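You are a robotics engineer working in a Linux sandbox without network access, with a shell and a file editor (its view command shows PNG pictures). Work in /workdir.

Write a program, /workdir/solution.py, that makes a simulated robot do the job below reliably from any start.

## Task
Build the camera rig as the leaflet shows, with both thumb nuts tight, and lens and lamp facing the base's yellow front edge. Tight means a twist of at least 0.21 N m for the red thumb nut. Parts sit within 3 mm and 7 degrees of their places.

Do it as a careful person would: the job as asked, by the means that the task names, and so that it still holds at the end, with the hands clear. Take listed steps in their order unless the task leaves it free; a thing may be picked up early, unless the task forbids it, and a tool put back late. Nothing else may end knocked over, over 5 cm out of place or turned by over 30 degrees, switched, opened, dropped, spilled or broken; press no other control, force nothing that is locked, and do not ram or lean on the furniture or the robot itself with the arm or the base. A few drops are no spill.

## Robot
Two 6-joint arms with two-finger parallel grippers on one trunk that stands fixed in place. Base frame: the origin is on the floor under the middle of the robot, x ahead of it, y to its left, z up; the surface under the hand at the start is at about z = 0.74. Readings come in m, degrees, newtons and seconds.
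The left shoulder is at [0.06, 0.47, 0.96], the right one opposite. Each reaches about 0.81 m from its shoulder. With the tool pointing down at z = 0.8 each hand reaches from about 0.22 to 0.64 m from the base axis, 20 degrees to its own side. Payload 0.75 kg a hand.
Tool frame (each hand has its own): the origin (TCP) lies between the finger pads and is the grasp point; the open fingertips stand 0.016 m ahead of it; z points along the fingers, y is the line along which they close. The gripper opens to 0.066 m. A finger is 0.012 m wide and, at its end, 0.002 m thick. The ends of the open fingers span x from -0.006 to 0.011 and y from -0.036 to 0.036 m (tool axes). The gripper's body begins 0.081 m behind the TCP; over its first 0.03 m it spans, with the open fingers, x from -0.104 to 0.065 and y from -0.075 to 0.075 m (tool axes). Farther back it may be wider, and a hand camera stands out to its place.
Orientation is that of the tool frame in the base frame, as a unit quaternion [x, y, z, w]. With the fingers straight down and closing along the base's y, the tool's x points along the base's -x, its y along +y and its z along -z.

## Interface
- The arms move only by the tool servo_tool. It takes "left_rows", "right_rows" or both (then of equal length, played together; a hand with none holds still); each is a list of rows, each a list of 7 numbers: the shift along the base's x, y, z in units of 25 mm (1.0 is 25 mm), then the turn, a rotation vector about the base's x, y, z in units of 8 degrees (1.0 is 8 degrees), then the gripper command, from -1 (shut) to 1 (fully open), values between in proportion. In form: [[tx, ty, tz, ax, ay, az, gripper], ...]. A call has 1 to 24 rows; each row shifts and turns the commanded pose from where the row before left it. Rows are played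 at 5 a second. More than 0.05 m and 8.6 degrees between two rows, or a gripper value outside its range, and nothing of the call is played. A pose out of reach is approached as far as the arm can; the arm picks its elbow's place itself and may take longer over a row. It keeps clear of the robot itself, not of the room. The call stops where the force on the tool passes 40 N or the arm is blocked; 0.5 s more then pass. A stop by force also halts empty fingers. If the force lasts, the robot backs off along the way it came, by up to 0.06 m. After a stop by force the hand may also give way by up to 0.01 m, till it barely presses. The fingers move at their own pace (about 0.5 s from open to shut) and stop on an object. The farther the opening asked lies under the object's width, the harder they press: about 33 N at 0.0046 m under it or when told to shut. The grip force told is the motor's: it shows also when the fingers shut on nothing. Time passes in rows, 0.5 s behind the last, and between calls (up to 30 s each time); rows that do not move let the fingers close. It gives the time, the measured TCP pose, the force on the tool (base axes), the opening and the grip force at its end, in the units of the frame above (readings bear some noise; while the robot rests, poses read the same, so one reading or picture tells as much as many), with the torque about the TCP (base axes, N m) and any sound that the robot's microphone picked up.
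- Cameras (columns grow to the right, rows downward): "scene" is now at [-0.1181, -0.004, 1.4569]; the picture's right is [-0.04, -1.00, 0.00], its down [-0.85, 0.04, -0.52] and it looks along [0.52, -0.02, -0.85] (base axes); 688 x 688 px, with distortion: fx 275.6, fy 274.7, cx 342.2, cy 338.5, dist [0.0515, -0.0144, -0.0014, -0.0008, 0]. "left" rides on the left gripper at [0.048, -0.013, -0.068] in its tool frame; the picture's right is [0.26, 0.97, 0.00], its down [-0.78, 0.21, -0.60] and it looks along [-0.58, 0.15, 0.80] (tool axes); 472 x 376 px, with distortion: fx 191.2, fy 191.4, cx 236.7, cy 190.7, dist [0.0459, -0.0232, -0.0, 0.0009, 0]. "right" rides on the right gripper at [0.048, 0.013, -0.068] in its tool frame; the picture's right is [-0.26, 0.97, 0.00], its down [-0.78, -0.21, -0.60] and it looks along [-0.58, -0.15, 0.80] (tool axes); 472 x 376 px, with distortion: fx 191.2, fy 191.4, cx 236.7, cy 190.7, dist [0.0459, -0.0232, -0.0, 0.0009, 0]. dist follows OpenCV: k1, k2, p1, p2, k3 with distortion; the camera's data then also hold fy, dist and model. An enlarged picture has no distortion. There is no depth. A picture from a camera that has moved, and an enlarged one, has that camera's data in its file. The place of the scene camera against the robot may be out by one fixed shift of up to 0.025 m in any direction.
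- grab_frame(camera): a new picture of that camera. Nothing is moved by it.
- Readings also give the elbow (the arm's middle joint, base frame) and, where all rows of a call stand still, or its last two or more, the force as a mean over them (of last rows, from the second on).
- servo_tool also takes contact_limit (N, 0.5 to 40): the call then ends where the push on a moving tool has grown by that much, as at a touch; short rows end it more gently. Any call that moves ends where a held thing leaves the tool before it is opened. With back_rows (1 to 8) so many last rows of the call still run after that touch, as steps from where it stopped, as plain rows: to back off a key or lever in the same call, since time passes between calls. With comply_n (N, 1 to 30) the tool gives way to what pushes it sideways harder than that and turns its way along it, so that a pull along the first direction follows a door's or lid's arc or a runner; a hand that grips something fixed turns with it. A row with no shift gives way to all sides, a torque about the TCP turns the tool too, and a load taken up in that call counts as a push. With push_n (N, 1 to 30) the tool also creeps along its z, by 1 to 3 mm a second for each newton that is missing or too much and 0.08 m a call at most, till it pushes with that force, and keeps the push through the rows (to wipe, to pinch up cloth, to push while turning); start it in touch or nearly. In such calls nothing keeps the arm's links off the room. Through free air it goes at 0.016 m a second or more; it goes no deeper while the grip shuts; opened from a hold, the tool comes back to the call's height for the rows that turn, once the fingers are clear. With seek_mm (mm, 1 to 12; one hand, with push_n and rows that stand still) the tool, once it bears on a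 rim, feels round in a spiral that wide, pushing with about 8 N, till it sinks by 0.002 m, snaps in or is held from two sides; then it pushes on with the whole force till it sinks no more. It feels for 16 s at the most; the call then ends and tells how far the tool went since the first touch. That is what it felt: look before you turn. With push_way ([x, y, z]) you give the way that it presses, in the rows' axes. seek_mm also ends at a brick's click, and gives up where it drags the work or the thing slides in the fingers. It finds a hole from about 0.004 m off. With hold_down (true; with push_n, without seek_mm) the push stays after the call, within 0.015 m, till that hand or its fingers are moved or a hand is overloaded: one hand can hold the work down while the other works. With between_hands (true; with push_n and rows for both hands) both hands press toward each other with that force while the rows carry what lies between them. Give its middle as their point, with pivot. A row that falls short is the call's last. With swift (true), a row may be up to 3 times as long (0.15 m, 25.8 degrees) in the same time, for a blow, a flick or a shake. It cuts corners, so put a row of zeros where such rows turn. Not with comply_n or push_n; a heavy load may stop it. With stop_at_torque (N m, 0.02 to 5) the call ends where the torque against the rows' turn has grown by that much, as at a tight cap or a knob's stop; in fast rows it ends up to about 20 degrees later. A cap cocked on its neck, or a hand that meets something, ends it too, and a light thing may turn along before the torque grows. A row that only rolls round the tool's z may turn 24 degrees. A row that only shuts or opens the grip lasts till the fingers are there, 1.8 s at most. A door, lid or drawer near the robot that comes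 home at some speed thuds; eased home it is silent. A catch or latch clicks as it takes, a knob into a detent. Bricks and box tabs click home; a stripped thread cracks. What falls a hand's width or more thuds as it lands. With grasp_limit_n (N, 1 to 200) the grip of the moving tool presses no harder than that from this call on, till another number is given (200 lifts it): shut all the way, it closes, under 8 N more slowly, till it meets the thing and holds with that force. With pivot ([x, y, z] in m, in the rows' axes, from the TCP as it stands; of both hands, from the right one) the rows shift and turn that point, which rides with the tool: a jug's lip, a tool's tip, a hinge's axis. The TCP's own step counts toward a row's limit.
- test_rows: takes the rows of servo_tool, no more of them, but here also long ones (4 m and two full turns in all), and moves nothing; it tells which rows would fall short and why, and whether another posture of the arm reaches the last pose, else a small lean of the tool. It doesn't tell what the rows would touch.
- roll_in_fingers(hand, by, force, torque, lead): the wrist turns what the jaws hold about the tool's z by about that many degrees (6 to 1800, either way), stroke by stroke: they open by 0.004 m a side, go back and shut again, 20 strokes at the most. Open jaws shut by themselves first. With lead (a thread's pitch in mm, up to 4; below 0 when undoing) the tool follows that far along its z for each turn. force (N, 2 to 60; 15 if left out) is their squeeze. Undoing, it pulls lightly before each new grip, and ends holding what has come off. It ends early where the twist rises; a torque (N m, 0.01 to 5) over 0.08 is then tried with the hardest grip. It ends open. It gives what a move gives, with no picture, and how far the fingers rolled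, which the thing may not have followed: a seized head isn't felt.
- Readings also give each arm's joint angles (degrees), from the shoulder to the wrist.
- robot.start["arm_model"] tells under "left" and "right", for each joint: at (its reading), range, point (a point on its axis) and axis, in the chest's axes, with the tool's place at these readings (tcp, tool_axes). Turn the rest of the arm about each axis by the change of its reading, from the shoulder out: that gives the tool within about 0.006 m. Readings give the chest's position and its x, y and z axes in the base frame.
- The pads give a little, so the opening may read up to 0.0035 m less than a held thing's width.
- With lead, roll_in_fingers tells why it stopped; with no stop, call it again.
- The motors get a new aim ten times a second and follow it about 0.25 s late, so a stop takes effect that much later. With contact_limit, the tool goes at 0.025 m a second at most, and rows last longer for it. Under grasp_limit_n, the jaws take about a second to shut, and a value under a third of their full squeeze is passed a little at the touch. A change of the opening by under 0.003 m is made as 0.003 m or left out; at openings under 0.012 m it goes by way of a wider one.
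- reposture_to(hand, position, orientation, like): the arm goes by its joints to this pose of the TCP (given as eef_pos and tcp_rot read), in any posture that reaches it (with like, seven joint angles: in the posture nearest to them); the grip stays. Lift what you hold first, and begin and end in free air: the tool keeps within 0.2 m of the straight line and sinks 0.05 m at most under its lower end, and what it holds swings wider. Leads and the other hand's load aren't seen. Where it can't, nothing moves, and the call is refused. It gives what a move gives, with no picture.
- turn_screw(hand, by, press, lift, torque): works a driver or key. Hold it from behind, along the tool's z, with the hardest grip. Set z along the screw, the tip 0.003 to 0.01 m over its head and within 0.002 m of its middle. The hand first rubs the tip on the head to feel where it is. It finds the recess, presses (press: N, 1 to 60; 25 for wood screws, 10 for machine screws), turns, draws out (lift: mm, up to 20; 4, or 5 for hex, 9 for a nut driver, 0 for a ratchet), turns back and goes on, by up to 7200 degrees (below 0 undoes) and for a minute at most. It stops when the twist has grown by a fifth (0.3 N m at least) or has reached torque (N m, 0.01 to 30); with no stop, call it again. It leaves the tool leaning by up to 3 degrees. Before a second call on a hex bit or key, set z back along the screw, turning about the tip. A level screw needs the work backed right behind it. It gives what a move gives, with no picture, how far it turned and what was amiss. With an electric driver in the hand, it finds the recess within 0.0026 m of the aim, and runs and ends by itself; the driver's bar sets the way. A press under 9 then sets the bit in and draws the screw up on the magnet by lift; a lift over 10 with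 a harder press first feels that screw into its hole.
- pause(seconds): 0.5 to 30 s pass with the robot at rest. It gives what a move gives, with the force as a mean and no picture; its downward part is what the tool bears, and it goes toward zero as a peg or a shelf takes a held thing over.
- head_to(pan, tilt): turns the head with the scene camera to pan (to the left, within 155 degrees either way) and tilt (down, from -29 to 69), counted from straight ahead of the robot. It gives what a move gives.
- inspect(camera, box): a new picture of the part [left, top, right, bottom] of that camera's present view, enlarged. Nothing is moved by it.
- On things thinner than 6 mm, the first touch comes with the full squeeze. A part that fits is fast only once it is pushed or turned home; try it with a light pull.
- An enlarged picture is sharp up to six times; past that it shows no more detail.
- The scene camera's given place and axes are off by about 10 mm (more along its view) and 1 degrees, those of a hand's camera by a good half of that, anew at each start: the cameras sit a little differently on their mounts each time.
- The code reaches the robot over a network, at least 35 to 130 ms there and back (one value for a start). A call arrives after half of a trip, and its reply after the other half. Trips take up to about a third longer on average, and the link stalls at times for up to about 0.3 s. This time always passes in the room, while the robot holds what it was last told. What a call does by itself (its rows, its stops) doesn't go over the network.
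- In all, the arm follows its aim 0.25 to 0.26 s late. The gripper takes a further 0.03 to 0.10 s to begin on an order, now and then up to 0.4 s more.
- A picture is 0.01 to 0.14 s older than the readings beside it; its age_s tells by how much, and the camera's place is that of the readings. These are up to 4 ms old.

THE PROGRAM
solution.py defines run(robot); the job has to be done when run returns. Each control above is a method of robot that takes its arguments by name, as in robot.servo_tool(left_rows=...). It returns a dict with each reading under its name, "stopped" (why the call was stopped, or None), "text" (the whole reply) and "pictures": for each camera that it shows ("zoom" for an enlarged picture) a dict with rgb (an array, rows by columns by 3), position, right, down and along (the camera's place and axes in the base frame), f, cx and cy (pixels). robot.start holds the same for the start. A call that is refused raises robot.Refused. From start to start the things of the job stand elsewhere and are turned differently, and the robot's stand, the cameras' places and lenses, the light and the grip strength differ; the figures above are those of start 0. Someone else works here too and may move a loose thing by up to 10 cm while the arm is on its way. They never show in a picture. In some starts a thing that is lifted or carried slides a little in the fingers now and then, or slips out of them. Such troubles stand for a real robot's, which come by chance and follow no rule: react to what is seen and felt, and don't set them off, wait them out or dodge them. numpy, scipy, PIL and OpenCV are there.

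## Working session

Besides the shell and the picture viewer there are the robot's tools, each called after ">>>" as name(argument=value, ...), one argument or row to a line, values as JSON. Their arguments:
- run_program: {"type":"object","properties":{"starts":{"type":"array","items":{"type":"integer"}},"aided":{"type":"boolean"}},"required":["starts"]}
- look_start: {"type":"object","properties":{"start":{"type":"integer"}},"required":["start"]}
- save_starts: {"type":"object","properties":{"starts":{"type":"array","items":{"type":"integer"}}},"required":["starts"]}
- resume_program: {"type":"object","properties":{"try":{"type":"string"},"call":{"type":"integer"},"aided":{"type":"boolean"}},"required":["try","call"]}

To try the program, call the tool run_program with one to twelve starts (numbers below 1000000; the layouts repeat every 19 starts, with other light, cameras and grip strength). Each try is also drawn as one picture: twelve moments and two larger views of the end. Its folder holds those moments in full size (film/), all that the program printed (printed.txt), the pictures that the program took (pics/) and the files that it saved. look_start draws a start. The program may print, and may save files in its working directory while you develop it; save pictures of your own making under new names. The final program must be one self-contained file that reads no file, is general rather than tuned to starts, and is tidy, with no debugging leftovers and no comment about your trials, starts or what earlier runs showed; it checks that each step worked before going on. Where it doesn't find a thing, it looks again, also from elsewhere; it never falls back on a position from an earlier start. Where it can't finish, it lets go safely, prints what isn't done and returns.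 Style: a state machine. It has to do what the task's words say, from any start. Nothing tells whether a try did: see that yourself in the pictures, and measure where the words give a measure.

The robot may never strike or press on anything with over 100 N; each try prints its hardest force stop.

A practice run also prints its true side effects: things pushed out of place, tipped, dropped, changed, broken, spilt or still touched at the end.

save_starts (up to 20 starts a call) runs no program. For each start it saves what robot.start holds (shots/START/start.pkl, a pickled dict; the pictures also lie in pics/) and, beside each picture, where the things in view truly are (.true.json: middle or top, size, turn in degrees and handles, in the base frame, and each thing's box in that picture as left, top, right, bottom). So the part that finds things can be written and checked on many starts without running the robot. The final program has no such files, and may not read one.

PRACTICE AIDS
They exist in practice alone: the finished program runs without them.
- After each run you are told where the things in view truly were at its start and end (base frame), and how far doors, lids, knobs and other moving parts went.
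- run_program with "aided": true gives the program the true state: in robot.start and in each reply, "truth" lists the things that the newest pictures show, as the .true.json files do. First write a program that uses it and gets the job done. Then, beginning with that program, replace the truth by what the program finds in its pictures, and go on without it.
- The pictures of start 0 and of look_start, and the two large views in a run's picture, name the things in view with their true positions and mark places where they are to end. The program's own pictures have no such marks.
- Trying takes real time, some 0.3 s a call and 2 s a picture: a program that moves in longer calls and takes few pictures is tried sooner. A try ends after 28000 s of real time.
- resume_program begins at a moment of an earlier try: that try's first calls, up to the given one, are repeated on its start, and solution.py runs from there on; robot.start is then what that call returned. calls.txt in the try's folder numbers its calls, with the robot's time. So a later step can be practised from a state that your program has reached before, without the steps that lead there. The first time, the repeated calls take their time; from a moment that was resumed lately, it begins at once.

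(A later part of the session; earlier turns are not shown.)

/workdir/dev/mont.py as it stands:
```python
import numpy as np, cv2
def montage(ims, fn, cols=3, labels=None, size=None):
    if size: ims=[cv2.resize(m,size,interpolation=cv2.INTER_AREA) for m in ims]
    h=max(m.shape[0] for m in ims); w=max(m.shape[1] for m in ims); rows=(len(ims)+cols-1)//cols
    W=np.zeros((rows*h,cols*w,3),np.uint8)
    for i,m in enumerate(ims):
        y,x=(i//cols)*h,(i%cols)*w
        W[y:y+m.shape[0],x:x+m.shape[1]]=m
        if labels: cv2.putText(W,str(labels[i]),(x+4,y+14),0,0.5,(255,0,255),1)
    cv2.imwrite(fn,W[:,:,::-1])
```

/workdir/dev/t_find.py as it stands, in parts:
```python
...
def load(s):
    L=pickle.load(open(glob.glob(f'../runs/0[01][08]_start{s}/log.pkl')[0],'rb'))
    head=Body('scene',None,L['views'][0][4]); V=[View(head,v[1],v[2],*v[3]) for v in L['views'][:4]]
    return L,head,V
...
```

```bash
cd /workdir; cat src/70_plan.py; cat dev/h_log.py
```

```text
# ---------------------------------------------------------------- planning

HOVER = 0.045
PLATFORM = Body("platform", Shape(block((700, 1400, 200), (-185, 0, 650), BLACK)))


def backed(hand, way):
    return shifted(hand, -way * hand[..., :3, 2])


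@functools.cache
def hand_skin(opening):
    """Points on the hand, and the room that each is to keep."""
    fingers = [np.r_[end.skin(8 * MM), root.skin(18 * MM)] + [0, side * opening / 2, 0] for side, (end, root) in FINGERS.items()]
    points = np.concatenate(fingers + [PALM.skin(24 * MM), Shape(block((30, 46, 30), (51, 0, -93), BLACK)).skin(16 * MM)])
    return points, np.minimum(1 * MM + 0.06 * (15.5 * MM - points[:, 2]), 15 * MM)


Grasps = collections.namedtuple("Grasps", "holds widths openings costs")


@functools.cache
def grasps_of(kind):
    """All the ways to hold a kind of part: its pose in the hand, the width, the opening beforehand and a cost."""
    rows = []
    for (axis, width, point, cost), side, step in itertools.product(kind.grips, (-1, 1), range(24)):
        closing, along = side * np.eye(3)[axis], rot_about(axis, step * 15 * DEG)[:, axis - 1]
        R = np.c_[np.cross(closing, along), closing, along]
        hand = pose(np.array(point) * MM - R @ PAD, R)
        for gap in (7, 3.5) if width < 56 else (5,):
            opening = min((width + 2 * gap) * MM, WIDEST)
            (points, room), shut = hand_skin(opening), hand_skin(width * MM)[0]
            if kind.shape.distance(carry(hand, shut)).min() > -0.8 * MM and all(
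                    (kind.shape.distance(carry(backed(hand, way), points)) > 0.6 * room).all() for way in (0, 0.015, 0.03)):
                rows.append((inv(hand), width * MM, opening, cost + 0.1 * (7 - gap)))
    return Grasps(*map(np.array, zip(*rows)))


class Move:
    """One pick and set-down: the arm, the part's pose in its hand, and the spot that it goes to (None is its seat)."""

    def __init__(self, part, arm, grasps, index, twin=0, goal_twin=0, spot=None, cost=0):
        self.part, self.arm, self.spot, self.cost = part, arm, spot, cost
        self.hold = grasps.holds[index] @ inv(part.kind.twins[goal_twin])
        self.twin = part.kind.twins[twin] @ inv(part.kind.twins[goal_twin])
        self.width, self.opening = grasps.widths[index], grasps.openings[index]

    @property
    def grip(self):
        return self.part.pose @ inv(self.hold)

    @property
    def goal(self):
        return self.part.home if self.spot is None else self.spot

    def over_goal(self, height):
        """The hand's pose that has the held part so high over its goal."""
        return shifted(self.goal, height * UP) @ inv(self.part.local)


def cheapest(moves):
    return min(moves, key=lambda move: move.cost, default=None)


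class Planner:
    """Chooses grasps, resting places and ways that keep the arm in reach and off everything."""

    def __init__(self, bench):
        self.bench, self.spurned = bench, []

    def clearance(self, points, room, but=()):
        """For each set of points, by how much the nearest of them keeps more than its room."""
        bench, flat = self.bench, points.reshape(-1, 3)
        far = np.minimum(flat[:, 2] - TABLE_Z, np.maximum(bench.chart.at(bench.chart.from_tall, flat), flat[:, 2] - TABLE_Z - 0.28))
        for thing in bench.things + [PLATFORM]:
            if thing not in but:
                local = carry(inv(thing.pose), flat)
                near = np.flatnonzero(np.all(np.abs(local - thing.shape.centre) < thing.shape.high - thing.shape.centre + 0.035, axis=1))
                if len(near):
                    far[near] = np.minimum(far[near], thing.shape.distance(local[near]))
        return np.minimum((far.reshape(points.shape[:-1]) - room).min(axis=-1), 0.02)

    def arm_clearance(self, arm, q, opening, but=()):
        points, room = hand_skin(opening)
        T = arm.pose_at(q)
        wrist, fore = T[:, :3, 3] - WRIST * T[:, :3, 2], (rot_z(q[:, 0]) @ rot_y(q[:, 1] + q[:, 2]))[..., 2]
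        forearm = wrist[:, None] - fore[:, None] * np.linspace(0, FOREARM, 10)[:, None]
        points = np.concatenate([points @ np.swapaxes(T[:, :3, :3], 1, 2) + T[:, None, :3, 3], forearm], axis=1)
        return self.clearance(points, np.r_[room, np.full(10, 0.034)], but)

    def posture_costs(self, arm, hands, lift):
        """What it costs to have the hand in these poses and a bit above them: leaning, bad sight, stretched joints, past trouble."""
        q = arm.joints_for(np.array([hands, shifted(hands, lift * UP), backed(hands, HOVER)]))
        spare = leeway(q).min(axis=0)
        lean = np.arccos(np.clip(-hands[..., 2, 2], -1, 1))
        costs = (lean / (55 * DEG)) ** 2 + 1.5 * np.maximum(hands[..., 2, 0], 0) + ramp(spare, 25 * DEG, 0) ** 2
        for T in self.spurned:
            costs = costs + (norm(hands[..., :3, 3] - T[:3, 3]) < 0.07) * ramp((hands[..., :3, :3] * T[:3, :3]).sum(axis=(-1, -2)), 2, 3)
        return np.where((spare > 0) & (lean < 100 * DEG) & (np.abs(q - q[0]).max(axis=(0, -1)) < 30 * DEG), costs, np.inf)

    def site_costs(self, arm, part, grasps, T, lift, wanted=True):
        """For each grasp, the least cost of having the part at T, and the twin of the part that gives it."""
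        hands = T @ part.kind.twins @ inv(grasps.holds)[:, None]
        costs = np.where(np.reshape(wanted, (-1, 1)), self.posture_costs(arm, hands, lift), np.inf)
        if part.kind.round:
            costs[costs > np.sort(costs, axis=1)[:, 7:8]] = np.inf
        for opening in np.unique(grasps.openings):
            which = np.isfinite(costs) & (grasps.openings == opening)[:, None]
            for height, way in ((0, 0), (lift, 0), (0, HOVER / 2), (0, HOVER)):
                if which.any():
                    clear = self.arm_clearance(arm, arm.joints_for(backed(shifted(hands[which], height * UP), way)), opening, [part])
                    costs[which] += np.where(clear > 0, 0.3 * ramp(clear, 4 * MM, 0), np.inf)
                    which &= np.isfinite(costs)
        return costs.min(axis=1), costs.argmin(axis=1)

    def seat_costs(self, arm, part, grasps):
        """As site_costs, for the seat. A nut has to lie on the axis about which the hand rolls."""
        on_axis = (grasps.holds[:, 2, 2] < -0.995) & (norm(grasps.holds[:, :2, 3]) < 2.5 * MM)
        return self.site_costs(arm, part, grasps, part.home, part.depth + 0.012, on_axis | (part.kind is not NUT))

    @staticmethod
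    def _best(part, arm, grasps, start, end, spot):
        total = grasps.costs + start[0] + end[0]
        index = total.argmin()
        return Move(part, arm, grasps, index, start[1][index], end[1][index], spot, total[index])

    def move_for(self, part):
        """The next move for a part: straight to its seat, or else to a place from which it gets there more easily."""
        arms, grasps = list(self.bench.arms.values()), grasps_of(part.kind)
        picks = {arm: self.site_costs(arm, part, grasps, part.pose, HOVER) for arm in arms}
        places = {arm: self.seat_costs(arm, part, grasps) for arm in arms}
        best = cheapest(self._best(part, arm, grasps, picks[arm], places[arm], None) for arm in arms)
        if best.cost > 5:
            least = best.cost
            for spot, cost in self._halts(part):
                there = {arm: self.site_costs(arm, part, grasps, spot, HOVER, np.isfinite(picks[arm][0]) | np.isfinite(places[arm][0]))
                         for arm in arms}
                first = cheapest(self._best(part, arm, grasps, picks[arm], there[arm], spot) for arm in arms)
                second = cheapest(self._best(part, arm, grasps, there[arm], places[arm], None) for arm in arms)
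                cost += 2.5 + first.cost + min(second.cost, 30 + 10 * angle_between(spot[:3, 2], UP))
                if cost < least:
                    best, least = first, cost
        if not np.isfinite(best.cost):
            raise Lost(f"no way to take the {part.name} to its place")
        return best

    def move_at_seat(self, part):
        """A grasp on a part that is in its seat."""
        grasps, part.seat = grasps_of(part.kind), pose(part.seat[:3, 3], part.spin)
        ends = {arm: self.seat_costs(arm, part, grasps) for arm in self.bench.arms.values()}
        best = cheapest(self._best(part, arm, grasps, end, end, None) for arm, end in ends.items())
        if not np.isfinite(best.cost):
            raise Lost(f"no way to the {part.name}")
        return best

    def move_on(self, move, to_seat):
        """A new move for a part that is in the hand: to its seat if that is wanted and can be done, else to a free place."""
        part, arm = move.part, move.arm
        grasps = Grasps(*(np.array([value]) for value in (part.local, move.width, move.opening, 0)))
        best = self._best(part, arm, grasps, (0, [0]), self.seat_costs(arm, part, grasps), None)
        if not to_seat or best.cost > 5:
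            as_held = pose(R=part.pose[:3, :3]) @ pose(-part.shape.centre)
            as_held = shifted(as_held, -carry(as_held, part.shape.corners)[:, 2].min() * UP)
            best = cheapest(self._best(part, arm, grasps, (cost, [0]), self.site_costs(arm, part, grasps, spot, HOVER), spot)
                            for spot, cost in self._halts(part, [(as_held, 2 * np.pi, 10)]))
        if best is None or not np.isfinite(best.cost):
            raise Lost(f"no place to set the {part.name} down")
        return best

    def free_spots(self, part):
        """Roomy places on the table, a tray or the base: one handy for both arms, and one for the arm nearest to the part."""
        bench, size = self.bench, min(part.shape.radius, 0.06)
        grid = np.mgrid[0.27:0.56:0.015, -0.6:0.42:0.015, 0:1].reshape(3, -1).T
        grid[:, 2] = np.array([level_of(floor) for floor in bench.floors])[bench.floor_under(grid)]
        disc = np.concatenate([circle(2 * share * size + 0.012, 12) for share in (0.3, 0.7, 1)]) @ np.eye(2, 3)
        points = grid[:, None] + disc
        level = np.abs(self.clearance(points.reshape(-1, 1, 3) + MM * UP, MM, [part])).reshape(len(grid), -1).max(axis=1) < 0.6 * MM
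        grid = grid[level & (bench.chart.free(grid) > size + 0.04)]
        room = self.clearance(grid[:, None] + 0.022 * UP + circle(2 * size + 0.05, 16) @ np.eye(2, 3), 0, [part])
        far = np.array([norm(grid[:, :2] - arm.shoulder[:2]) for arm in bench.arms.values()])
        own = far[np.argmin([norm(part.centre - arm.shoulder) for arm in bench.arms.values()])]
        return [grid[np.argmin(cost - 3 * room)] for cost in (far.max(axis=0), np.abs(own - 0.4)) if len(grid)]

    def _halts(self, part, more=()):
        """Poses in which the part may be laid down on its way, each with a cost."""
        stances = [(rest, repeat, 0.25 / steady) for rest, repeat, steady in part.kind.rests if steady > 7 * DEG]
        for spot, (rest, repeat, cost) in itertools.product(self.free_spots(part), stances + list(more)):
            for yaw in np.arange(0, repeat - 0.01, 30 * DEG):
                T = pose(spot, rot_z(yaw)) @ rest
                if self.clearance(carry(T, part.kind.skin)[None] + 0.01 * UP, 0.005, [part]) > 0:
                    yield T, cost

    def base_costs(self, T):
        """How hard the rest of the job is with the base in these poses. The nuts need an upright hand."""
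        bench, total = self.bench, 0
        shoulders = np.array([arm.shoulder[:2] + arm.error[6:8] for arm in bench.arms.values()])
        for part in bench.parts:
            seat = T @ part.seat_on(bench.base)
            away = seat[..., None, :2, 3] - shoulders
            own = away[..., norm(part.centre[:2] - shoulders).argmin(), :]
            total = total + (np.maximum(norm(own) - 0.52, 0) / 0.12) ** 2
            if part.kind is BAR:
                total = total + 5 * ramp(norm(own) - 0.1 * dot(unit(own), seat[..., :2, 0]) ** 2, 0.545, 0.575)
            if part.kind is NUT:
                total = total + 2 * ramp(norm(own), 0.55, 0.57) + (np.maximum(norm(away).min(axis=-1) - 0.55, 0) / 0.007) ** 2
        return total

    def drag(self):
        """A grip on the base and the poses through which a straight pull takes it to a better place, if there is one."""
        base, grasps, step = self.bench.base, grasps_of(BASE), 0.01
        points = (inv(grasps.holds) @ np.r_[PAD, 1]).round(4)
        rim = np.concatenate([np.linspace(a, b, 12) for a, b in zip(rectangle(0.23, 0.13), np.roll(rectangle(0.23, 0.13), 1, axis=0))])
        rim = np.c_[rim, np.full(len(rim), 0.018)]
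        ways = rot_z(np.arange(36) * 10 * DEG)[:, :, 0]
        best, least = (None, None), self.base_costs(base.pose) - 1
        for point in np.unique(points[:, :2], axis=0):
            held = np.r_[point, 0]
            yaws = [np.full(len(ways), np.arctan2(base.pose[1, 0], base.pose[0, 0]))]
            for _ in range(24):
                yaws.append(yaws[-1] + step * np.cross(rot_z(yaws[-1]) @ held, ways)[:, 2] / (held @ held + 0.085 ** 2))
            yaws, gone = np.array(yaws), step * np.arange(25)[:, None]
            T = pose(carry(base.pose, held) + gone[..., None] * ways - rot_z(yaws) @ held, rot_z(yaws))
            outline = rim @ np.swapaxes(T[..., :3, :3], -1, -2) + T[..., None, :3, 3]
            clear = np.minimum(self.clearance(outline, 0, [base]), self.bench.chart.at(self.bench.chart.from_edge, outline).min(axis=-1) - 0.02)
            free = np.logical_and.accumulate(clear > np.minimum(clear[0] - 2 * MM + 0.05 * gone, 0.012), axis=0)
            costs = np.where(free, self.base_costs(T) + 3 * gone + 3 * (yaws - yaws[0]) ** 2, np.inf)
            for arm in self.bench.arms.values():
                start = grasps.costs + self.site_costs(arm, base, grasps, base.pose, 0, np.all(points[:, :2] == point, axis=1))[0]
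                index = start.argmin()
                total = costs + start[index] + np.maximum.accumulate(self.posture_costs(arm, T @ inv(grasps.holds[index]), 0), axis=0)
                length, way = np.unravel_index(total.argmin(), total.shape)
                if total[length, way] < least:
                    best, least = (Move(base, arm, grasps, index), T[:length + 1, way]), total[length, way]
        return best

    def route(self, arm, goal):
        """Joint angles that lead to the goal, over whatever stands between."""
        ends, tried = np.array([arm.hand.pose, goal]), []
        for rise, draw in ((0, 0), (0.02, 0), (0.05, 0), (0.09, 0.03), (0.14, 0.06), (0.2, 0.1), (0.27, 0.15)):
            over = shifted(ends, draw * unit((arm.shoulder - ends[:, :3, 3]) * [1, 1, 0]))
            over[:, 2, 3] = np.maximum(ends[:, 2, 3], ends[:, 2, 3].min() + rise)
            way = np.vstack([arm.q, np.clip(arm.joints_for(over), JOINT_LOW, JOINT_HIGH), arm.joints_for(goal)])
            q = np.concatenate([np.linspace(a, b, int(np.abs(b - a).max() / (1.5 * DEG)) + 2) for a, b in zip(way, way[1:])])
            T = arm.pose_at(q)
            clear = self.arm_clearance(arm, q, arm.opening, [arm.held])
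            if arm.held:
                load = T @ arm.held.local
                points = arm.held.kind.skin[::2] @ np.swapaxes(load[:, :3, :3], 1, 2) + load[:, None, :3, 3]
                clear = np.minimum(clear, self.clearance(points, 3 * MM, [arm.held]))
            gone = norm(T[:, None, :3, 3] - ends[:, :3, 3]) + 0.05 * np.abs(q[:, None] - way[[0, -1]]).max(axis=-1)
            wanted = np.minimum((np.minimum(clear[[0, -1]], 0.004) - MM + 0.25 * gone).min(axis=1), 0.015)
            tried.append(((clear - wanted).min(), way[1:]))
            if tried[-1][0] >= 0:
                break
        return max(tried, key=lambda route: route[0])[1]


import pickle,sys,time,os,traceback,io,builtins
np.set_printoptions(precision=1,suppress=True,linewidth=170,sign=' ')
U=np.r_[[1000]*3,[1/DEG]*3]
_NAMES={'base':'camera rig base','post':'square post','bar':'blue cross bar','cradle':'camera cradle','camera':'small camera','lamp':'small video lamp','filter':'amber lamp filter','microphone':'stick microphone','windscreen':'yellow windscreen','battery':'green battery pack','nut':'red thumb nut'}
def _v(a,p=1): return '['+' '.join(('%.*f'%(p,x)).replace('-0.0','0.0') for x in np.ravel(a))+']'
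def _overlay(o,gamma=0.7):
    im=(255*(o.view.rgb/255.)**gamma).astype('uint8')
    for p,a in zip(o.pixels,o.agreement()):
        cv2.circle(im,tuple((p*16).astype(int).tolist()),14,(0,255,0) if a>0.4 else (255,0,255),-1,cv2.LINE_AA,4)
    return im
class Spy:
    def __init__(s,robot): s._r=robot; s.start=robot.start; s.t=0; s.n=0; s.last=None; s.truth=[]; s.shift=0
    def __getattr__(s,k):
        if k=='Refused': return s._r.Refused
        f=getattr(s._r,k)
        def g(**kw):
            s.n+=1; r=f(**kw); s.t=r.get('time_s',s.t)
            if 'left_width' in r: s.last=r
            if k=='grab_frame' and r.get('truth'): s.truth=r['truth']
            odd=[l for l in r.get('text','').split('\n') if any(w in l.lower() for w in('sound','heard','thud','click','crack'))]
            if r.get('stopped') or odd: print('   !!',k,r.get('stopped'),odd)
            if k=='roll_in_fingers' or 'seek_mm' in kw: print('   >>',[l for l in r['text'].split('\n') if not l.startswith(('left_','right_','chest','head','time'))])
            return r
        return g
def _glob(): return {k:v for k,v in globals().items() if isinstance(v,(type,Kind,Shape,Body))}|{'F%d%d'%(s,i):FINGERS[s][i] for s in(-1,1) for i in(0,1)}
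def dump(obj,path,spy):
    ids={id(v):k for k,v in _glob().items() if not isinstance(v,type) or v.__module__==__name__}; ids[id(spy)]='robot'
    class P(pickle.Pickler):
        def persistent_id(s,o):
            if isinstance(o,View): return ('view',cv2.imencode('.png',o.rgb)[1].tobytes(),o.camera,o.f,*o.middle)
            return ids.get(id(o))
    P(open(path,'wb')).dump(obj)
def undump(path,spy):
    G=_glob(); G['robot']=spy
    class Q(pickle.Unpickler):
        def persistent_load(s,k):
            if isinstance(k,tuple): return View(k[2],cv2.imdecode(np.frombuffer(k[1],'uint8'),1),*k[3:])
            return G[k]
    return Q(open(path,'rb')).load()
def true_of(spy,part,shift=0):
    c=[t for t in spy.truth if t['name']==_NAMES.get(part.name)]
    return min(c,key=lambda t:norm(np.array(t['centre'])-part.centre-shift)) if c else None
def true_error(spy,job,part):
    b=job.bench.base; tb=true_of(spy,b)
    if tb: spy.shift=np.array(tb['centre'])-b.centre
    sh=getattr(spy,'shift',0); t=true_of(spy,part,sh)
    return '' if t is None else ' E%s t%d'%(_v((part.centre+sh-t['centre'])/MM,0),t['tilt'])
def instrument(robot,verbose=True):
    sys.stdout=open('out.txt','w',buffering=1); os.makedirs('looks',exist_ok=True); os.makedirs('ck',exist_ok=True)
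    spy=Spy(robot); count=[0]; resume=open('/workdir/dev/resume.txt').read().split() if os.path.exists('/workdir/dev/resume.txt') else []
    first=None
    if resume and robot.start['time_s']>1:
        job,first=undump('/workdir/runs/%s/ck/%s.pkl'%tuple(resume),spy); spy.n=int(resume[1]); first=getattr(Job,first).__name__
        for p,f in zip(job.bench.parts,Bench({}).parts): p.seat=pose(f.seat[:3,3],p.seat[:3,:3]); p.depth=f.depth
        spy.start=pickle.load(open('/workdir/shots/0/start.pkl','rb')); fresh=Job(spy)
        for o,f in [(job,fresh),(job.bench,fresh.bench)]+list(zip(job.bench.parts,fresh.bench.parts))+[(job.arms[k],fresh.arms[k]) for k in SIDES]:
            for k,v in f.__dict__.items(): o.__dict__.setdefault(k,v)
    else: job=Job(spy)
    reg=Sight.register
    def register(self,arm,views,part=None,*a,**k):
        h0=arm.hand.pose; p0=None if part is None else part.local.copy(); n=count[0]; count[0]+=1
        maps=job.cameras.maps; job.cameras.maps=None; ch=job.bench.chart; job.bench.chart=None
        dump((job,arm,views,part,a,k,spy.truth),'looks/%03d.pkl'%n,spy); job.cameras.maps=maps; job.bench.chart=ch
        fit=reg(self,arm,views,part,*a,**k)
        if not fit: print('  L%d nothing in view'%n); return fit
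        ims=[_overlay(o) for o in fit]; ims=[m if m.shape[0]==376 else cv2.resize(m,(376,376),interpolation=cv2.INTER_AREA) for m in ims]
        cv2.imwrite('looks/%03d.jpg'%n,np.hstack(ims)[:,:,::-1])
        d=difference(arm.hand.pose,h0)*U
        s='  L%d ag%.2f h%.1f/%.1f'%(n,np.concatenate([[0]]+[o.agreement() for o in fit]).mean(),norm(d[:3]),norm(d[3:]))
        if part is not None:
            d=difference(part.local,p0)*U
            s+=' s%.2f f%.2f d%.1f/%.1f'%(support(fit,part),firmness(fit,part),norm(d[:3]),norm(d[3:]))
            m=job.move
            if part.carrier and part.carrier.found and norm(part.astray()[:3])<0.07: d=part.astray()*U; s+=' off%s/%.1f'%(_v(d[:3]),norm(d[3:]))
            s+=true_error(spy,job,part)
        print(s); return fit
    Sight.register=register
    def wrapm(name):
        f=getattr(Arm,name)
        def g(self,goal,*a,**k):
            r=f(self,goal,*a,**k)
            if verbose and not (name=='slide' and depth[0]):
                m=self.miss(goal,PAD if self.held is None else self.held.local[:3,3])*U
                print('   %s %s/%.1f'%(name,_v(m[:3]),norm(m[3:]))+(' F%s'%_v(spy.last[self.side+'_wrist_force'],0) if k.get('touching') else ''))
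            return r
        def h(self,goal,*a,**k):
            if name=='settle': depth[0]+=1
            try: return g(self,goal,*a,**k)
            finally:
                if name=='settle': depth[0]-=1
        setattr(Arm,name,h)
    depth=[0]; wrapm('slide'); wrapm('settle')
    sf=Arm.set_fingers
    def set_fingers(self,o,*a,**k):
        sf(self,o,*a,**k)
        if o<self.width or o==0: print('   grip %.1f %.0fN'%(self.width/MM,spy.last[self.side+'_finger_force']))
    Arm.set_fingers=set_fingers
    pl=Arm.play; LOG=open('plays.txt','w',buffering=1)
    def play(self,aims,**k):
        pl(self,aims,**k); r=spy.last; LOG.write(' '.join('%.5f'%x for x in np.r_[self.side=='left',self.aim,self.q,r[self.side+'_wrist_force'],r[self.side+'_wrist_torque']])+'\n')
    Arm.play=play
    pr=Arm.press
    def press(self,f,p):
        h=self.hand.pose; pr(self,f,p)
        if f: print('   press %d moved%s F%s'%(f,_v(difference(self.hand.pose,h)[:3]/MM),_v(spy.last[self.side+'_wrist_force'],0)))
    Arm.press=press
    ro=Arm.roll
    def roll(self,a,**k):
        small=abs(a-self.aim[5])<3*DEG; ro(self,a,**k)
        if small or k: print('   roll %.1f T%.2f w%.1f'%(self.q[5]/DEG,self.twist,self.width/MM))
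    Arm.roll=roll
    rc=Sight.recapture
    def recapture(self,views,part,c):
        T=part.pose; t=time.process_time(); n=len(part.rivals); rc(self,views,part,c); print('  recapture %s rivals %d+%d moved %.1f (%.1fs)'%(part.name,n,c,part.kind.apart(part.pose,T)/MM,time.process_time()-t))
    Sight.recapture=recapture
    sv=Sight.survey; ns=[0]
    def survey(self,*a,**k):
        B=self.bench; old={p:(p.pose if p.found else None) for p in [B.base]+B.trays+B.parts}; t=time.process_time(); got=[]; tl=self.tiles
        def tiles():
            got.extend(tl()); self.tiles=tl; del self.tiles
            maps=job.cameras.maps; job.cameras.maps=None; dump((job,got,spy.truth),'looks/S%d.pkl'%ns[0],spy); job.cameras.maps=maps; return got
        self.tiles=tiles
        try: sv(self,*a,**k)
        finally:
            cv2.imwrite('looks/S%d.jpg'%ns[0],np.hstack([_overlay(Outline(v,B.things,B.scene,4).match(3))[80:620] for v in got])[:,:,::-1])
            s=''
            for p,T in old.items():
                if not p.found: s+=' NO %s'%p.name
                elif not p.seated and p.parent is None:
                    if T is not None and p.kind.apart(p.pose,T)>5*MM: s+=' %s moved %.0f'%(p.name,p.kind.apart(p.pose,T)/MM)
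                    if p.rivals: s+=' %s+%d'%(p.name,len(p.rivals))
            print(' survey S%d%s (%.0fs)'%(ns[0],s,time.process_time()-t)); ns[0]+=1
    Sight.survey=survey
    db=Sight.doubtful
    def doubtful(self):
        ft=self._fit_things
        def f(*a):
            fit=ft(*a); del self._fit_things; cv2.imwrite('looks/final.jpg',_overlay(fit.outlines[0])[:,:,::-1]); cv2.imwrite('looks/final_raw.jpg',fit.outlines[0].view.rgb[:,:,::-1])
            print(' final '+' '.join('%s %.2f/%.1f/%.0f'%(p.name[:3],firmness(fit.outlines,p),norm(p.astray()[:3])/MM,norm(p.astray()[3:])/DEG) for p in self.bench.parts if p.seated)); return fit
        self._fit_things=f; return db(self)
    Sight.doubtful=doubtful
    st=Job.step
    def step(self,state):
        m=self.move; d=''; name=state.__name__
        if name in CKPT: dump((job,name),'ck/%d.pkl'%spy.n,spy)
        if m is not None and name in('pick','drag'):
            H0=m.grip; f_=lambda H:'%d%s'%(angle_between(H[:3,2],-UP)/DEG,'^' if H[2,0]>0.1 else '')
            d='%s %s w%d c%.1f %s'%(m.part.name,m.arm.side,m.width/MM,m.cost,f_(H0))+('' if name=='drag' else '>'+f_(m.goal@inv(m.hold))+('' if m.spot is None else ' via %s'%_v(m.spot[:3,3]*100,0)))
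        print('[%.0f #%d] %s %s'%(spy.t,spy.n,name,d))
        return st(self,state)
    Job.step=step
    return spy,job,getattr(job,first or 'prepare')
CKPT=('choose','tighten','insert','recover','check','carry')
def verdict(spy,job):
    spy.grab_frame(camera='scene'); B=job.bench; tb=true_of(spy,B.base)
    if not tb: return
    T=pose(np.array(tb['centre'])-[0,0,.015],rot_z(tb['yaw']*DEG)); out=[]
    for p in B.parts:
        c=carry(T@p.seat_on(B.base),p.shape.centre); ts=[t for t in spy.truth if t['name']==_NAMES[p.name]]
        if ts and p.seated:
            t=min(ts,key=lambda t:norm(t['centre']-c)); out.append('%s%s y%d t%d'%(p.name[:4],_v((t['centre']-c)@T[:3,:3]/MM),wrap((t['yaw']-tb['yaw'])*DEG)/DEG,t['tilt']))
    print('VERDICT base',tb['centre'],tb['yaw'],'|',' | '.join(out))
def run(robot):
    spy,job,state=instrument(robot)
    try: main(spy,job,state)
    except Exception: print(traceback.format_exc()[-900:])
    verdict(spy,job)
    print('END t=%.0f calls=%d cpu=%.0f'%(spy.t,spy.n,time.process_time()))
def main(spy,job,state):
    while state: state=job.step(state)
```

```bash
cd /workdir; cat src/80_job.py; cat dev/looks.py dev/show.py dev/brief.sh
```

```text
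# ---------------------------------------------------------------- the job

PITCH, TIGHT = 1.25 * MM, 0.21
STROKE = np.array([-150, 165]) * DEG
PATIENCE = 8
HEAD_AIMS = [(0, 54), (15, 48), (-15, 48)]
FIRST_LOOKS = [(-35, 0.4, 1.0, 0), (-30, 0.44, 0.97, 70), (-45, 0.46, 0.97, -70)]
LOOKOUTS = [(azimuth, out, 1.02, roll) for out, roll in ((0.3, 0), (0.52, 150)) for azimuth in (-55, -25, 5)]


def spread(shift, rise, turn):
    return np.r_[np.array([shift, shift, rise]) * MM, np.full(3, turn * DEG)]


def upright(arm, azimuth, out, height, roll=0):
    """The hand pointing down, at an azimuth that counts away from the other arm."""
    R = rot_z(azimuth * DEG * np.sign(arm.shoulder[1]))
    return pose(arm.shoulder * [1, 1, 0] + R @ [out, 0, height], R @ rot_y(np.pi) @ rot_z(roll * DEG))


class Job:
    """The state machine: each state does one thing, checks it and returns the next state."""

    def __init__(self, robot):
        self.robot = robot
        self.arms = {side: Arm(robot, side) for side in SIDES}
        self.bench = Bench(self.arms)
        self.cameras = Cameras(robot, self.arms)
        self.sight = Sight(self.cameras, self.bench)
        self.planner = Planner(self.bench)
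        self.part, self.move, self.way = self.bench.base, None, None
        self.troubles, self.moves = collections.Counter(), collections.Counter()
        self.tries = self.checks = 0
        self.free_twists = []

    def run(self):
        state = self.prepare
        while state:
            state = self.step(state)

    def step(self, state):
        try:
            return state()
        except (Lost, self.robot.Refused) as trouble:
            print(trouble)
            self.troubles[self.part] += 1
            if state == self.finish:
                return self.report
            return self.recover if self.troubles[self.part] < 2 * PATIENCE else self.finish

    # Small steps that the states share

    def travel(self, arm, goal):
        for other in self.arms.values():
            if other is not arm:
                self.park(other)
        arm.swing(self.planner.route(arm, goal))

    def park(self, arm):
        goal = upright(arm, 40, 0.28, 1.08)
        if norm(arm.hand.pose[:3, 3] - goal[:3, 3]) > 0.05:
            arm.swing(self.planner.route(arm, goal))
        if not arm.aim_known:
            arm.regain_aim()

    def survey(self):
        for arm in self.arms.values():
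            self.park(arm)
        self.sight.survey()

    def begin(self, move):
        self.move, self.tries = move, 0
        self.moves[move.part] += 1
        move.part.relabel(move.twin)

    def count_try(self, most, failure):
        self.tries += 1
        if self.tries > most:
            raise Lost(failure)

    def approach(self):
        """Brings the open hand to a little behind its grasp."""
        move = self.move
        move.arm.opening = move.opening
        self.travel(move.arm, backed(move.grip, HOVER))

    def take(self):
        """Lines the hand up with the part by sight and shuts it on the part."""
        move = self.move
        arm, part = move.arm, move.part
        planned = part.pose
        self.sight.confirm(arm, part)
        if part.kind.apart(part.pose, planned) > 15 * MM:
            raise Lost(f"the {part.name} lies otherwise than it seemed")
        arm.slide(backed(move.grip, 0.02))
        self.sight.confirm(arm, part)
        arm.settle(backed(move.grip, 0.02), PAD, spread(1, 2, 1))
        arm.slide(move.grip, pace=0.006)
        self.sight.look(arm, part)
        arm.settle(move.grip, PAD, spread(1, 1, 1.2))
        self.shut()

    def shut(self):
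        move = self.move
        move.arm.set_fingers(move.width - 4 * MM if move.part.kind is WINDSCREEN else 0)
        if not self.holding():
            raise Lost(f"the {move.part.name} is not between the fingers")

    def holding(self):
        width = self.move.arm.width
        return width > MM and -5 * MM < width - self.move.width < 2.5 * MM

    def open_up(self):
        arm = self.move.arm
        arm.press(0, PAD)
        arm.held = None
        arm.set_fingers(self.move.opening)

    def let_go(self):
        self.open_up()
        self.move.arm.slide(backed(self.move.arm.hand.pose, HOVER), pace=0.008)

    def watch(self, slack=1.0):
        """Looks at the held part over its goal. Once it has slid in the fingers, it needs a new plan."""
        move = self.move
        if move.spot is not None:
            self.sight.look(move.arm, move.part, slack, move.goal)
        else:
            self.sight.confirm(move.arm, move.part, slack, move.goal)
            slip = difference(inv(move.part.local), inv(move.hold))
            if norm(slip[:3]) > (4 if move.part.kind is NUT else 8) * MM or angle_between(move.part.local[:3, 2], move.hold[:3, 2]) > 9 * DEG:
                raise Lost(f"the {move.part.name} has slid in the fingers")

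    def line_up(self, height, offset=0):
        """Brings the held part over its goal, looking after each step."""
        move = self.move
        tolerance = spread(0.6, 2.5, min(1.5, 0.08 / move.part.shape.radius))
        for _ in range(3):
            self.watch()
            goal, foot = shifted(move.over_goal(height), offset), move.part.local[:3, 3]
            near = np.all(np.abs(move.arm.miss(goal, foot)) < 4 * tolerance)
            move.arm.settle(goal, foot, tolerance)
            if near:
                return

    # States

    def prepare(self):
        for arm in self.arms.values():
            arm.regain_aim()
            self.cameras.calibrate(arm)
            arm.swing([arm.joints_for(upright(arm, 40, 0.28, 1.08))])
        return self.locate

    def locate(self):
        """Finds the things with the scene camera, and each hand among them with its own."""
        self.cameras.aim_head(*HEAD_AIMS[self.troubles[self.part] % len(HEAD_AIMS)])
        self.survey()
        for arm in self.arms.values():
            for lookout in FIRST_LOOKS:
                self.travel(arm, upright(arm, *lookout))
                self.sight.register(arm, self.sight.views(arm))
        return self.choose

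    def choose(self):
        """Takes up the first step of the leaflet that is not done; the base is first pulled within reach."""
        bench, self.move = self.bench, None
        if self.moves[bench.base] < 4 and not any(part.seated for part in bench.parts):
            move, self.way = self.planner.drag()
            if move:
                self.begin(move)
                return self.drag
        part = next((part for part in bench.parts if not part.done), None)
        if part is None:
            return self.check
        if part is not self.part:
            self.part, self.planner.spurned = part, []
        if self.troubles[part] >= PATIENCE or self.moves[part] >= 2 * PATIENCE:
            return self.finish
        if not part.found:
            return self.search
        self.begin(self.planner.move_at_seat(part) if part.seated else self.planner.move_for(part))
        return self.revisit if part.seated else self.pick

    def search(self):
        """Looks for a part with the hands' cameras, from above and from behind. Failing that, it may be in its seat."""
        part = self.part
        best, place = 0.3, part.pose if part.found else None
        for arm, lookout in itertools.product(self.arms.values(), LOOKOUTS):
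            goal = upright(arm, *lookout)
            if best < 0.5 and self.planner.arm_clearance(arm, arm.joints_for(goal[None]), arm.opening) > 0.01:
                self.travel(arm, goal)
                worth = self.sight.seek(arm, part)
                if worth > best:
                    best, place = worth, part.pose
        if place is None:
            part.sit(part.home)
            raise Lost(f"the {part.name} is not in sight")
        part.lay(place)
        part.found = True
        return self.choose

    def drag(self):
        arm, base = self.move.arm, self.bench.base
        self.approach()
        self.take()
        hold = inv(arm.hand.pose) @ base.pose
        arm.tow(base.pose @ inv(self.way[0]) @ self.way @ inv(hold))
        base.put(arm.hand.pose @ hold)
        self.let_go()
        self.survey()
        return self.choose

    def pick(self):
        move = self.move
        arm, part = move.arm, move.part
        self.approach()
        self.take()
        part.put(part.pose, arm.hand)
        part.local[1, 3] -= carry(part.local @ inv(move.hold), PAD)[1]
        arm.held = part
        arm.slide(shifted(arm.hand.pose, HOVER * UP), pace=0.007)
        self.sight.confirm(arm, part, slack=2)
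        return self.carry

    def carry(self):
        move = self.move
        arm, part = move.arm, move.part
        if part.kind is NUT and move.spot is None:
            part.seat = part.seat @ pose(R=rot_z(arm.joints_for(move.over_goal(0))[5] - STROKE[0]))
        self.travel(arm, move.over_goal(0.025 if move.spot is not None else part.depth + 0.02))
        self.watch(slack=2)
        return self.insert if move.spot is None else self.lay_down

    def lay_down(self):
        move = self.move
        arm, part = move.arm, move.part
        arm.slide(move.over_goal(0.006), pace=0.006)
        self.line_up(0.006)
        arm.slide(move.over_goal(-0.003), pace=0.002, touching=True)
        part.lay(shifted(move.goal, (part.pose[:3, 3] - move.goal[:3, 3]) * [1, 1, 0]))
        self.let_go()
        self.sight.confirm(arm, part, slack=2)
        return self.choose

    def insert(self):
        """Sets the part into the mouth of its seat. Where it meets the rim, it is lifted and tried a little aside."""
        move = self.move
        arm, part = move.arm, move.part
        offset = rot_z(self.tries * 2.4)[:, 0] * 0.5 * MM * np.sqrt(max(self.tries - 1, 0))
        self.count_try(9, f"the {part.name} does not go in")
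        if part.astray()[2] < part.depth + 0.008:
            arm.slide(shifted(arm.hand.pose, (part.depth + 0.012 - part.astray()[2]) * UP), pace=0.006, touching=True)
        arm.slide(shifted(move.over_goal(part.depth + 0.0045), offset), pace=0.006)
        self.line_up(part.depth + 0.0045, offset)
        arm.slide(shifted(arm.hand.pose, (part.depth - 0.007 - part.astray()[2]) * UP), pace=0.003, touching=True)
        if part.kind is NUT:
            return self.start_thread
        return self.push_home if part.astray()[2] < part.depth - 3 * MM else self.insert

    def push_home(self):
        """Lowers the part for as long as it follows, and presses it where it sticks."""
        move = self.move
        arm, part = move.arm, move.part
        while True:
            height = part.astray()[2]
            arm.slide(move.over_goal(max(height - 0.012, -0.004)), pace=0.004, touching=True)
            if height < 0.008 or part.astray()[2] > height - 3 * MM:
                break
        for force in (8, 14, 19, 0):
            self.watch()
            if part.astray()[2] < 1.8 * MM:
                part.sit(part.pose)
                self.let_go()
                return self.verify
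            if part.astray()[2] > part.depth - 3 * MM:
                break
            arm.press(force, part.local[:3, 3])
        return self.insert

    def revisit(self):
        self.approach()
        return self.verify

    def verify(self):
        """Checks from the open hand that the part sits in its place."""
        arm, part = self.move.arm, self.move.part
        if not self.sight.look(arm, part, 4, part.home):
            part.lay(part.pose)
            part.found = False
            raise Lost(f"the {part.name} is not in its seat")
        if part.kind is NUT and not part.tight:
            part.proud = np.clip(part.astray()[2], 0, part.depth)
        if not part.in_place():
            part.lay(part.pose)
            raise Lost(f"the {part.name} does not sit right")
        if part.kind is NUT and not part.tight:
            self.take()
            return self.screw
        part.done = True
        return self.choose

    def start_thread(self):
        move = self.move
        arm, nut = move.arm, move.part
        arm.roll(STROKE[1])
        self.watch()
        astray = nut.astray()
        if astray[2] > nut.depth - MM or norm(astray[:2]) > 2 * MM:
            arm.slide(shifted(arm.hand.pose, 0.008 * UP))
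            arm.roll(STROKE[0])
            return self.insert
        nut.sit(nut.pose)
        nut.proud, nut.tight, self.tries = astray[2], False, 0
        return self.screw

    def screw(self):
        """One stroke on the nut: the open hand winds back, is centred by sight, grips and turns."""
        move = self.move
        arm, nut = move.arm, move.part
        self.count_try(12, "the nut does not get tight")
        self.open_up()
        arm.roll(STROKE[0])
        self.sight.confirm(arm, nut, slack=2)
        nut.proud = np.clip(nut.astray()[2], 0, nut.depth)
        turn = difference(arm.hand.pose, move.grip)[5]
        nut.relabel(pose(R=rot_z(np.round(turn / (45 * DEG)) * 45 * DEG)))
        arm.settle(pose(nut.pose[:3, 3], rot_z(np.arctan2(nut.pose[1, 0], nut.pose[0, 0]))) @ inv(move.hold), PAD, spread(0.7, 1, 1))
        self.shut()
        before = arm.q[5]
        try:
            arm.roll(STROKE[1], stop_at_torque=0.15)
            self.free_twists.append(arm.twist)
            state = self.screw
        except Stopped:
            state = self.tighten
        self.follow_nut(arm.q[5] - before)
        return state

    def follow_nut(self, turn):
        nut = self.move.part
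        nut.proud = max(nut.proud - PITCH * turn / (2 * np.pi), 0)
        nut.local = nut.local @ pose(R=rot_z(-turn))
        nut.local[2, 3] = nut.seat[2, 3] + nut.proud

    def tighten(self):
        """Turns on in small steps till the nut bears well over the twist asked for, or begins to force the fingers apart.

        The twist is what the motor reads beyond what it read in the free strokes.
        """
        arm, nut = self.move.arm, self.move.part
        friction = np.clip(np.median(self.free_twists or [0.15]), 0.05, 0.25)
        before, width, twist = arm.q[5], arm.width, 0
        for _ in range(25):
            if twist > 1.4 * TIGHT or arm.width > width + 0.7 * MM or arm.aim[5] > JOINT_HIGH[5] or not self.holding():
                break
            arm.roll(arm.aim[5] + (1.5 * TIGHT + friction - arm.twist) / STIFFNESS[5] + 0.2 * DEG)
            twist = max(twist, arm.twist - friction)
        self.follow_nut(arm.q[5] - before)
        if twist < 1.1 * TIGHT or nut.proud > 2.5 * MM:
            return self.screw
        nut.proud, nut.tight = 0, True
        self.let_go()
        return self.verify

    def recover(self):
        """Gets the hand clear and looks over the table again. A part that is still in the hand is carried on."""
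        move = self.move
        if move:
            arm, part = move.arm, move.part
            self.planner.spurned.append(arm.hand.pose)
            at_seat = part.carrier and norm(part.astray()[:2]) < 0.01 and part.astray()[2] < part.depth + 0.04
            if arm.held and not part.seated and arm.width > MM and arm.width > move.width - 0.012:
                arm.withdraw(shifted(arm.hand.pose, (0.03 + part.depth * at_seat) * UP))
                arm.regain_aim()
                self.sight.survey(with_parts=False)
                self.begin(self.planner.move_on(move, self.troubles[part] % 3 > 0 and self.troubles[part] < PATIENCE))
                return self.carry
            if arm.held and at_seat:
                part.sit(part.home)
            elif arm.held:
                part.lay(part.pose)
                part.found = False
            self.open_up()
            arm.withdraw(backed(arm.hand.pose, HOVER))
            self.move = None
        if not self.bench.base.found:
            return self.locate
        self.survey()
        stubborn = self.part.carrier and not self.part.seated and self.troubles[self.part] % 3 == 0
        return self.search if stubborn else self.choose

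    def check(self):
        """Looks at the whole rig with the hands out of the way; what seems amiss gets a closer look."""
        for arm in self.arms.values():
            self.park(arm)
        self.checks += 1
        doubtful = self.sight.doubtful() if self.checks < 3 else []
        for part in doubtful:
            part.done = False
        return self.choose if doubtful else self.finish

    def finish(self):
        for arm in self.arms.values():
            if arm.width < WIDEST - 3 * MM:
                arm.set_fingers(arm.width + 0.01)
            arm.held = None
            self.park(arm)
        return self.report

    def report(self):
        left = [part.name for part in self.bench.parts if not part.done]
        print("Not done: " + ", ".join(left) if left else "The rig is built.")


def run(robot):
    Job(robot).run()
from lib import *
exec(compile(open('/workdir/dev/h_log.py').read(),'h_log','exec'))
def look_of(run,n):
    return undump('/workdir/runs/%s/looks/%03d.pkl'%(run,n),None)
v_=_v
import cv2,sys,numpy as np
# show.py RUN n n n ... -> pics/a.png
ims=[cv2.imread('/workdir/runs/%s/looks/%03d.jpg'%(sys.argv[1],int(n))) for n in sys.argv[2:]]
W=1420; rows=[]; cur=[]
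for m in ims:
    if sum(c.shape[1] for c in cur)+m.shape[1]>W: rows.append(cur); cur=[]
    cur.append(m)
rows.append(cur); rows=[np.hstack(r) for r in rows]; W=max(r.shape[1] for r in rows)
cv2.imwrite('/workdir/pics/a.png',np.vstack([np.pad(r,((0,0),(0,W-r.shape[1]),(0,0))) for r in rows]))
#!/bin/sh
# brief.sh RUNDIR : states and troubles only
grep -vE "^   (slide|settle|grip|roll)|^  L|\] (choose|screw|carry|verify|push_home|start_thread|tighten)" $1/out.txt | cut -c1-${2:-330}
```

```bash
cd /workdir; ls shots | tr '\n' ' '; ls shots/0 shots/0/pics; python3 - <<'E'
import json
t=json.load(open('/workdir/shots/0/pics/000_scene.true.json'))
print(type(t))
for x in (t if isinstance(t,list) else t.get('things',t)): print(x)
E
cat dev/lib.py; ls dev; ls runs
```

```text
0 1 10 11 12 13 14 15 16 17 18 2 3 4 5 6 7 8 9 shots/0:
pics
start.pkl

shots/0/pics:
000_left.json
000_left.png
000_left.true.json
000_right.json
000_right.png
000_right.true.json
000_scene.json
000_scene.png
000_scene.true.json
<class 'dict'>
{'name': 'camera rig base', 'centre': [0.438, -0.029, 0.755], 'size': [0.23, 0.13, 0.03], 'yaw': 161.0, 'tilt': 0, 'foot_top_z': [0.74, 0.77], 'box': [316, 276, 375, 343]}
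{'name': 'square post', 'centre': [0.507, 0.21, 0.798], 'size': [0.02, 0.02, 0.109], 'yaw': -101.0, 'tilt': 0, 'foot_top_z': [0.744, 0.853], 'box': [266, 272, 278, 297]}
{'name': 'square post', 'centre': [0.494, 0.142, 0.798], 'size': [0.02, 0.02, 0.109], 'yaw': -101.0, 'tilt': 0, 'foot_top_z': [0.744, 0.853], 'box': [288, 275, 299, 298]}
{'name': 'blue cross bar', 'centre': [0.433, 0.301, 0.767], 'size': [0.26, 0.028, 0.014], 'yaw': -11.0, 'tilt': 0, 'foot_top_z': [0.76, 0.774], 'box': [223, 278, 260, 347]}
{'name': 'camera cradle', 'centre': [0.549, -0.478, 0.759], 'size': [0.066, 0.038, 0.038], 'yaw': -178.0, 'tilt': 0, 'foot_top_z': [0.74, 0.778], 'box': [468, 264, 487, 282]}
{'name': 'small camera', 'centre': [0.44, -0.29, 0.783], 'size': [0.056, 0.037, 0.046], 'yaw': -70.0, 'tilt': 0, 'foot_top_z': [0.76, 0.806], 'box': [417, 287, 440, 307]}
{'name': 'small video lamp', 'centre': [0.429, 0.226, 0.783], 'size': [0.058, 0.024, 0.07], 'yaw': -101.0, 'tilt': 0, 'foot_top_z': [0.748, 0.818], 'box': [253, 296, 277, 314]}
{'name': 'amber lamp filter', 'centre': [0.416, 0.162, 0.775], 'size': [0.05, 0.004, 0.062], 'yaw': -101.0, 'tilt': 0, 'foot_top_z': [0.744, 0.806], 'box': [277, 304, 295, 316]}
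{'name': 'stick microphone', 'centre': [0.624, -0.346, 0.751], 'size': [0.022, 0.022, 0.079], 'yaw': 91.0, 'tilt': 90, 'foot_top_z': [0.738, 0.764], 'box': [427, 255, 437, 273]}
{'name': 'yellow windscreen', 'centre': [0.444, -0.408, 0.78], 'size': [0.032, 0.032, 0.041], 'yaw': -90.0, 'tilt': 0, 'foot_top_z': [0.76, 0.801], 'box': [458, 290, 472, 304]}
{'name': 'green battery pack', 'centre': [0.359, -0.348, 0.772], 'size': [0.07, 0.038, 0.024], 'yaw': -102.0, 'tilt': 0, 'foot_top_z': [0.76, 0.784], 'box': [439, 312, 466, 329]}
{'name': 'red thumb nut', 'centre': [0.345, 0.242, 0.767], 'size': [0.029, 0.029, 0.015], 'yaw': -101.0, 'tilt': 0, 'foot_top_z': [0.76, 0.775], 'box': [254, 328, 264, 337]}
{'name': 'red thumb nut', 'centre': [0.332, 0.175, 0.767], 'size': [0.029, 0.029, 0.015], 'yaw': -101.0, 'tilt': 0, 'foot_top_z': [0.76, 0.775], 'box': [276, 330, 286, 340]}
{'name': 'first gear tray', 'centre': [0.419, 0.228, 0.75], 'size': [0.23, 0.27, 0.02], 'yaw': -101.0, 'tilt': 0, 'foot_top_z': [0.74, 0.76], 'box': [216, 280, 312, 359]}
{'name': 'second gear tray', 'centre': [0.439, -0.348, 0.75], 'size': [0.23, 0.27, 0.02], 'yaw': -90.0, 'tilt': 0, 'foot_top_z': [0.74, 0.76], 'box': [402, 271, 494, 342]}
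{'name': 'letter p block', 'centre': [0.532, 0.483, 0.753], 'size': [0.03, 0.03, 0.018], 'yaw': -98.0, 'tilt': 0, 'foot_top_z': [0.744, 0.762], 'box': [186, 286, 201, 297]}
import glob,os
os.environ.setdefault('OPENBLAS_NUM_THREADS','1')
for _f in sorted(glob.glob('/workdir/src/*.py')): exec(compile(open(_f).read(),_f,'exec'))
import pickle,time,json,sys
from mont import montage
np.set_printoptions(precision=3,suppress=True,linewidth=170)
def cam_pose(p):
    R=np.c_[p['right'],p['down'],p['along']]; u,_,v=np.linalg.svd(R); return pose(p['position'],u@v)
def to_view(p,cam):
    rgb=p['rgb']
    if 'dist' in p:
        K=np.array([[p['f'],0,p['cx']],[0,p['fy'],p['cy']],[0,0,1]]); K2=K.copy(); K2[1,1]=p['f']
        rgb=cv2.undistort(rgb,K,np.array(p['dist']),None,K2)
    return View(cam,rgb,p['f'],p['cx'],p['cy'])
def overlay(o,up=1,gamma=0.7):
    im=(255*(o.view.rgb/255.)**gamma).astype('uint8')
    if up>1: im=cv2.resize(im,None,fx=up,fy=up,interpolation=cv2.INTER_CUBIC)
    ag=o.agreement() if hasattr(o,'worth') else np.ones(len(o.pixels))
    for p,a in zip(o.pixels,ag):
        c=(0,255,0) if a>0.4 else (255,0,255)
        cv2.circle(im,tuple((((p+0.5)*up-0.5)*16).astype(int).tolist()),14,c,-1,cv2.LINE_AA,4)
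    return im
KINDS={'camera rig base':BASE,'square post':POST,'blue cross bar':BAR,'camera cradle':CRADLE,'small camera':CAMERA,'small video lamp':LAMP,'amber lamp filter':FILTER,'stick microphone':MIC,'yellow windscreen':WINDSCREEN,'green battery pack':BATTERY,'red thumb nut':NUT,'first gear tray':TRAY,'second gear tray':TRAY}
def truth_pose(t):
    R=rot_z(t['yaw']*DEG)@rot_x(t['tilt']*DEG); return pose(np.array(t['centre'])-R@KINDS[t['name']].shape.centre,R)
U=np.r_[[1000]*3,[1/DEG]*3]
an1.py
an2.py
an_rep.py
basic.py
brief.sh
cams11.pkl
cams9.pkl
err1.py
fing.py
h_collect.py
h_e1.py
h_e2.py
h_log.py
h_rep.py
lib.py
looks.py
meas.pkl
meas1.py
meas2.py
mont.py
params.py
plot.py
show.py
showm.py
t_cr.py
t_find.py
t_firm.py
t_grasp.py
t_hand.py
t_k.py
t_look.py
t_parts.py
t_plan.py
t_recap.py
t_seek.py
t_shape.py
t_show.py
t_str.py
t_survey.py
002_start0
003_start0
003_start1
003_start2
003_start3
004_start1
004_start2
005_start11
005_start9
006_start2
007_start2
008_start0
008_start3
009_start11
009_start9
010_start20
010_start21
010_start22
010_start25
010_start26
010_start27
010_start29
010_start31
010_start33
010_start34
010_start35
010_start37
011_start26
011_start31
012_start26
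012_start31
013_start31
014_start31
015_start31
016_start31
017_start22
017_start26
018_start38
018_start39
```

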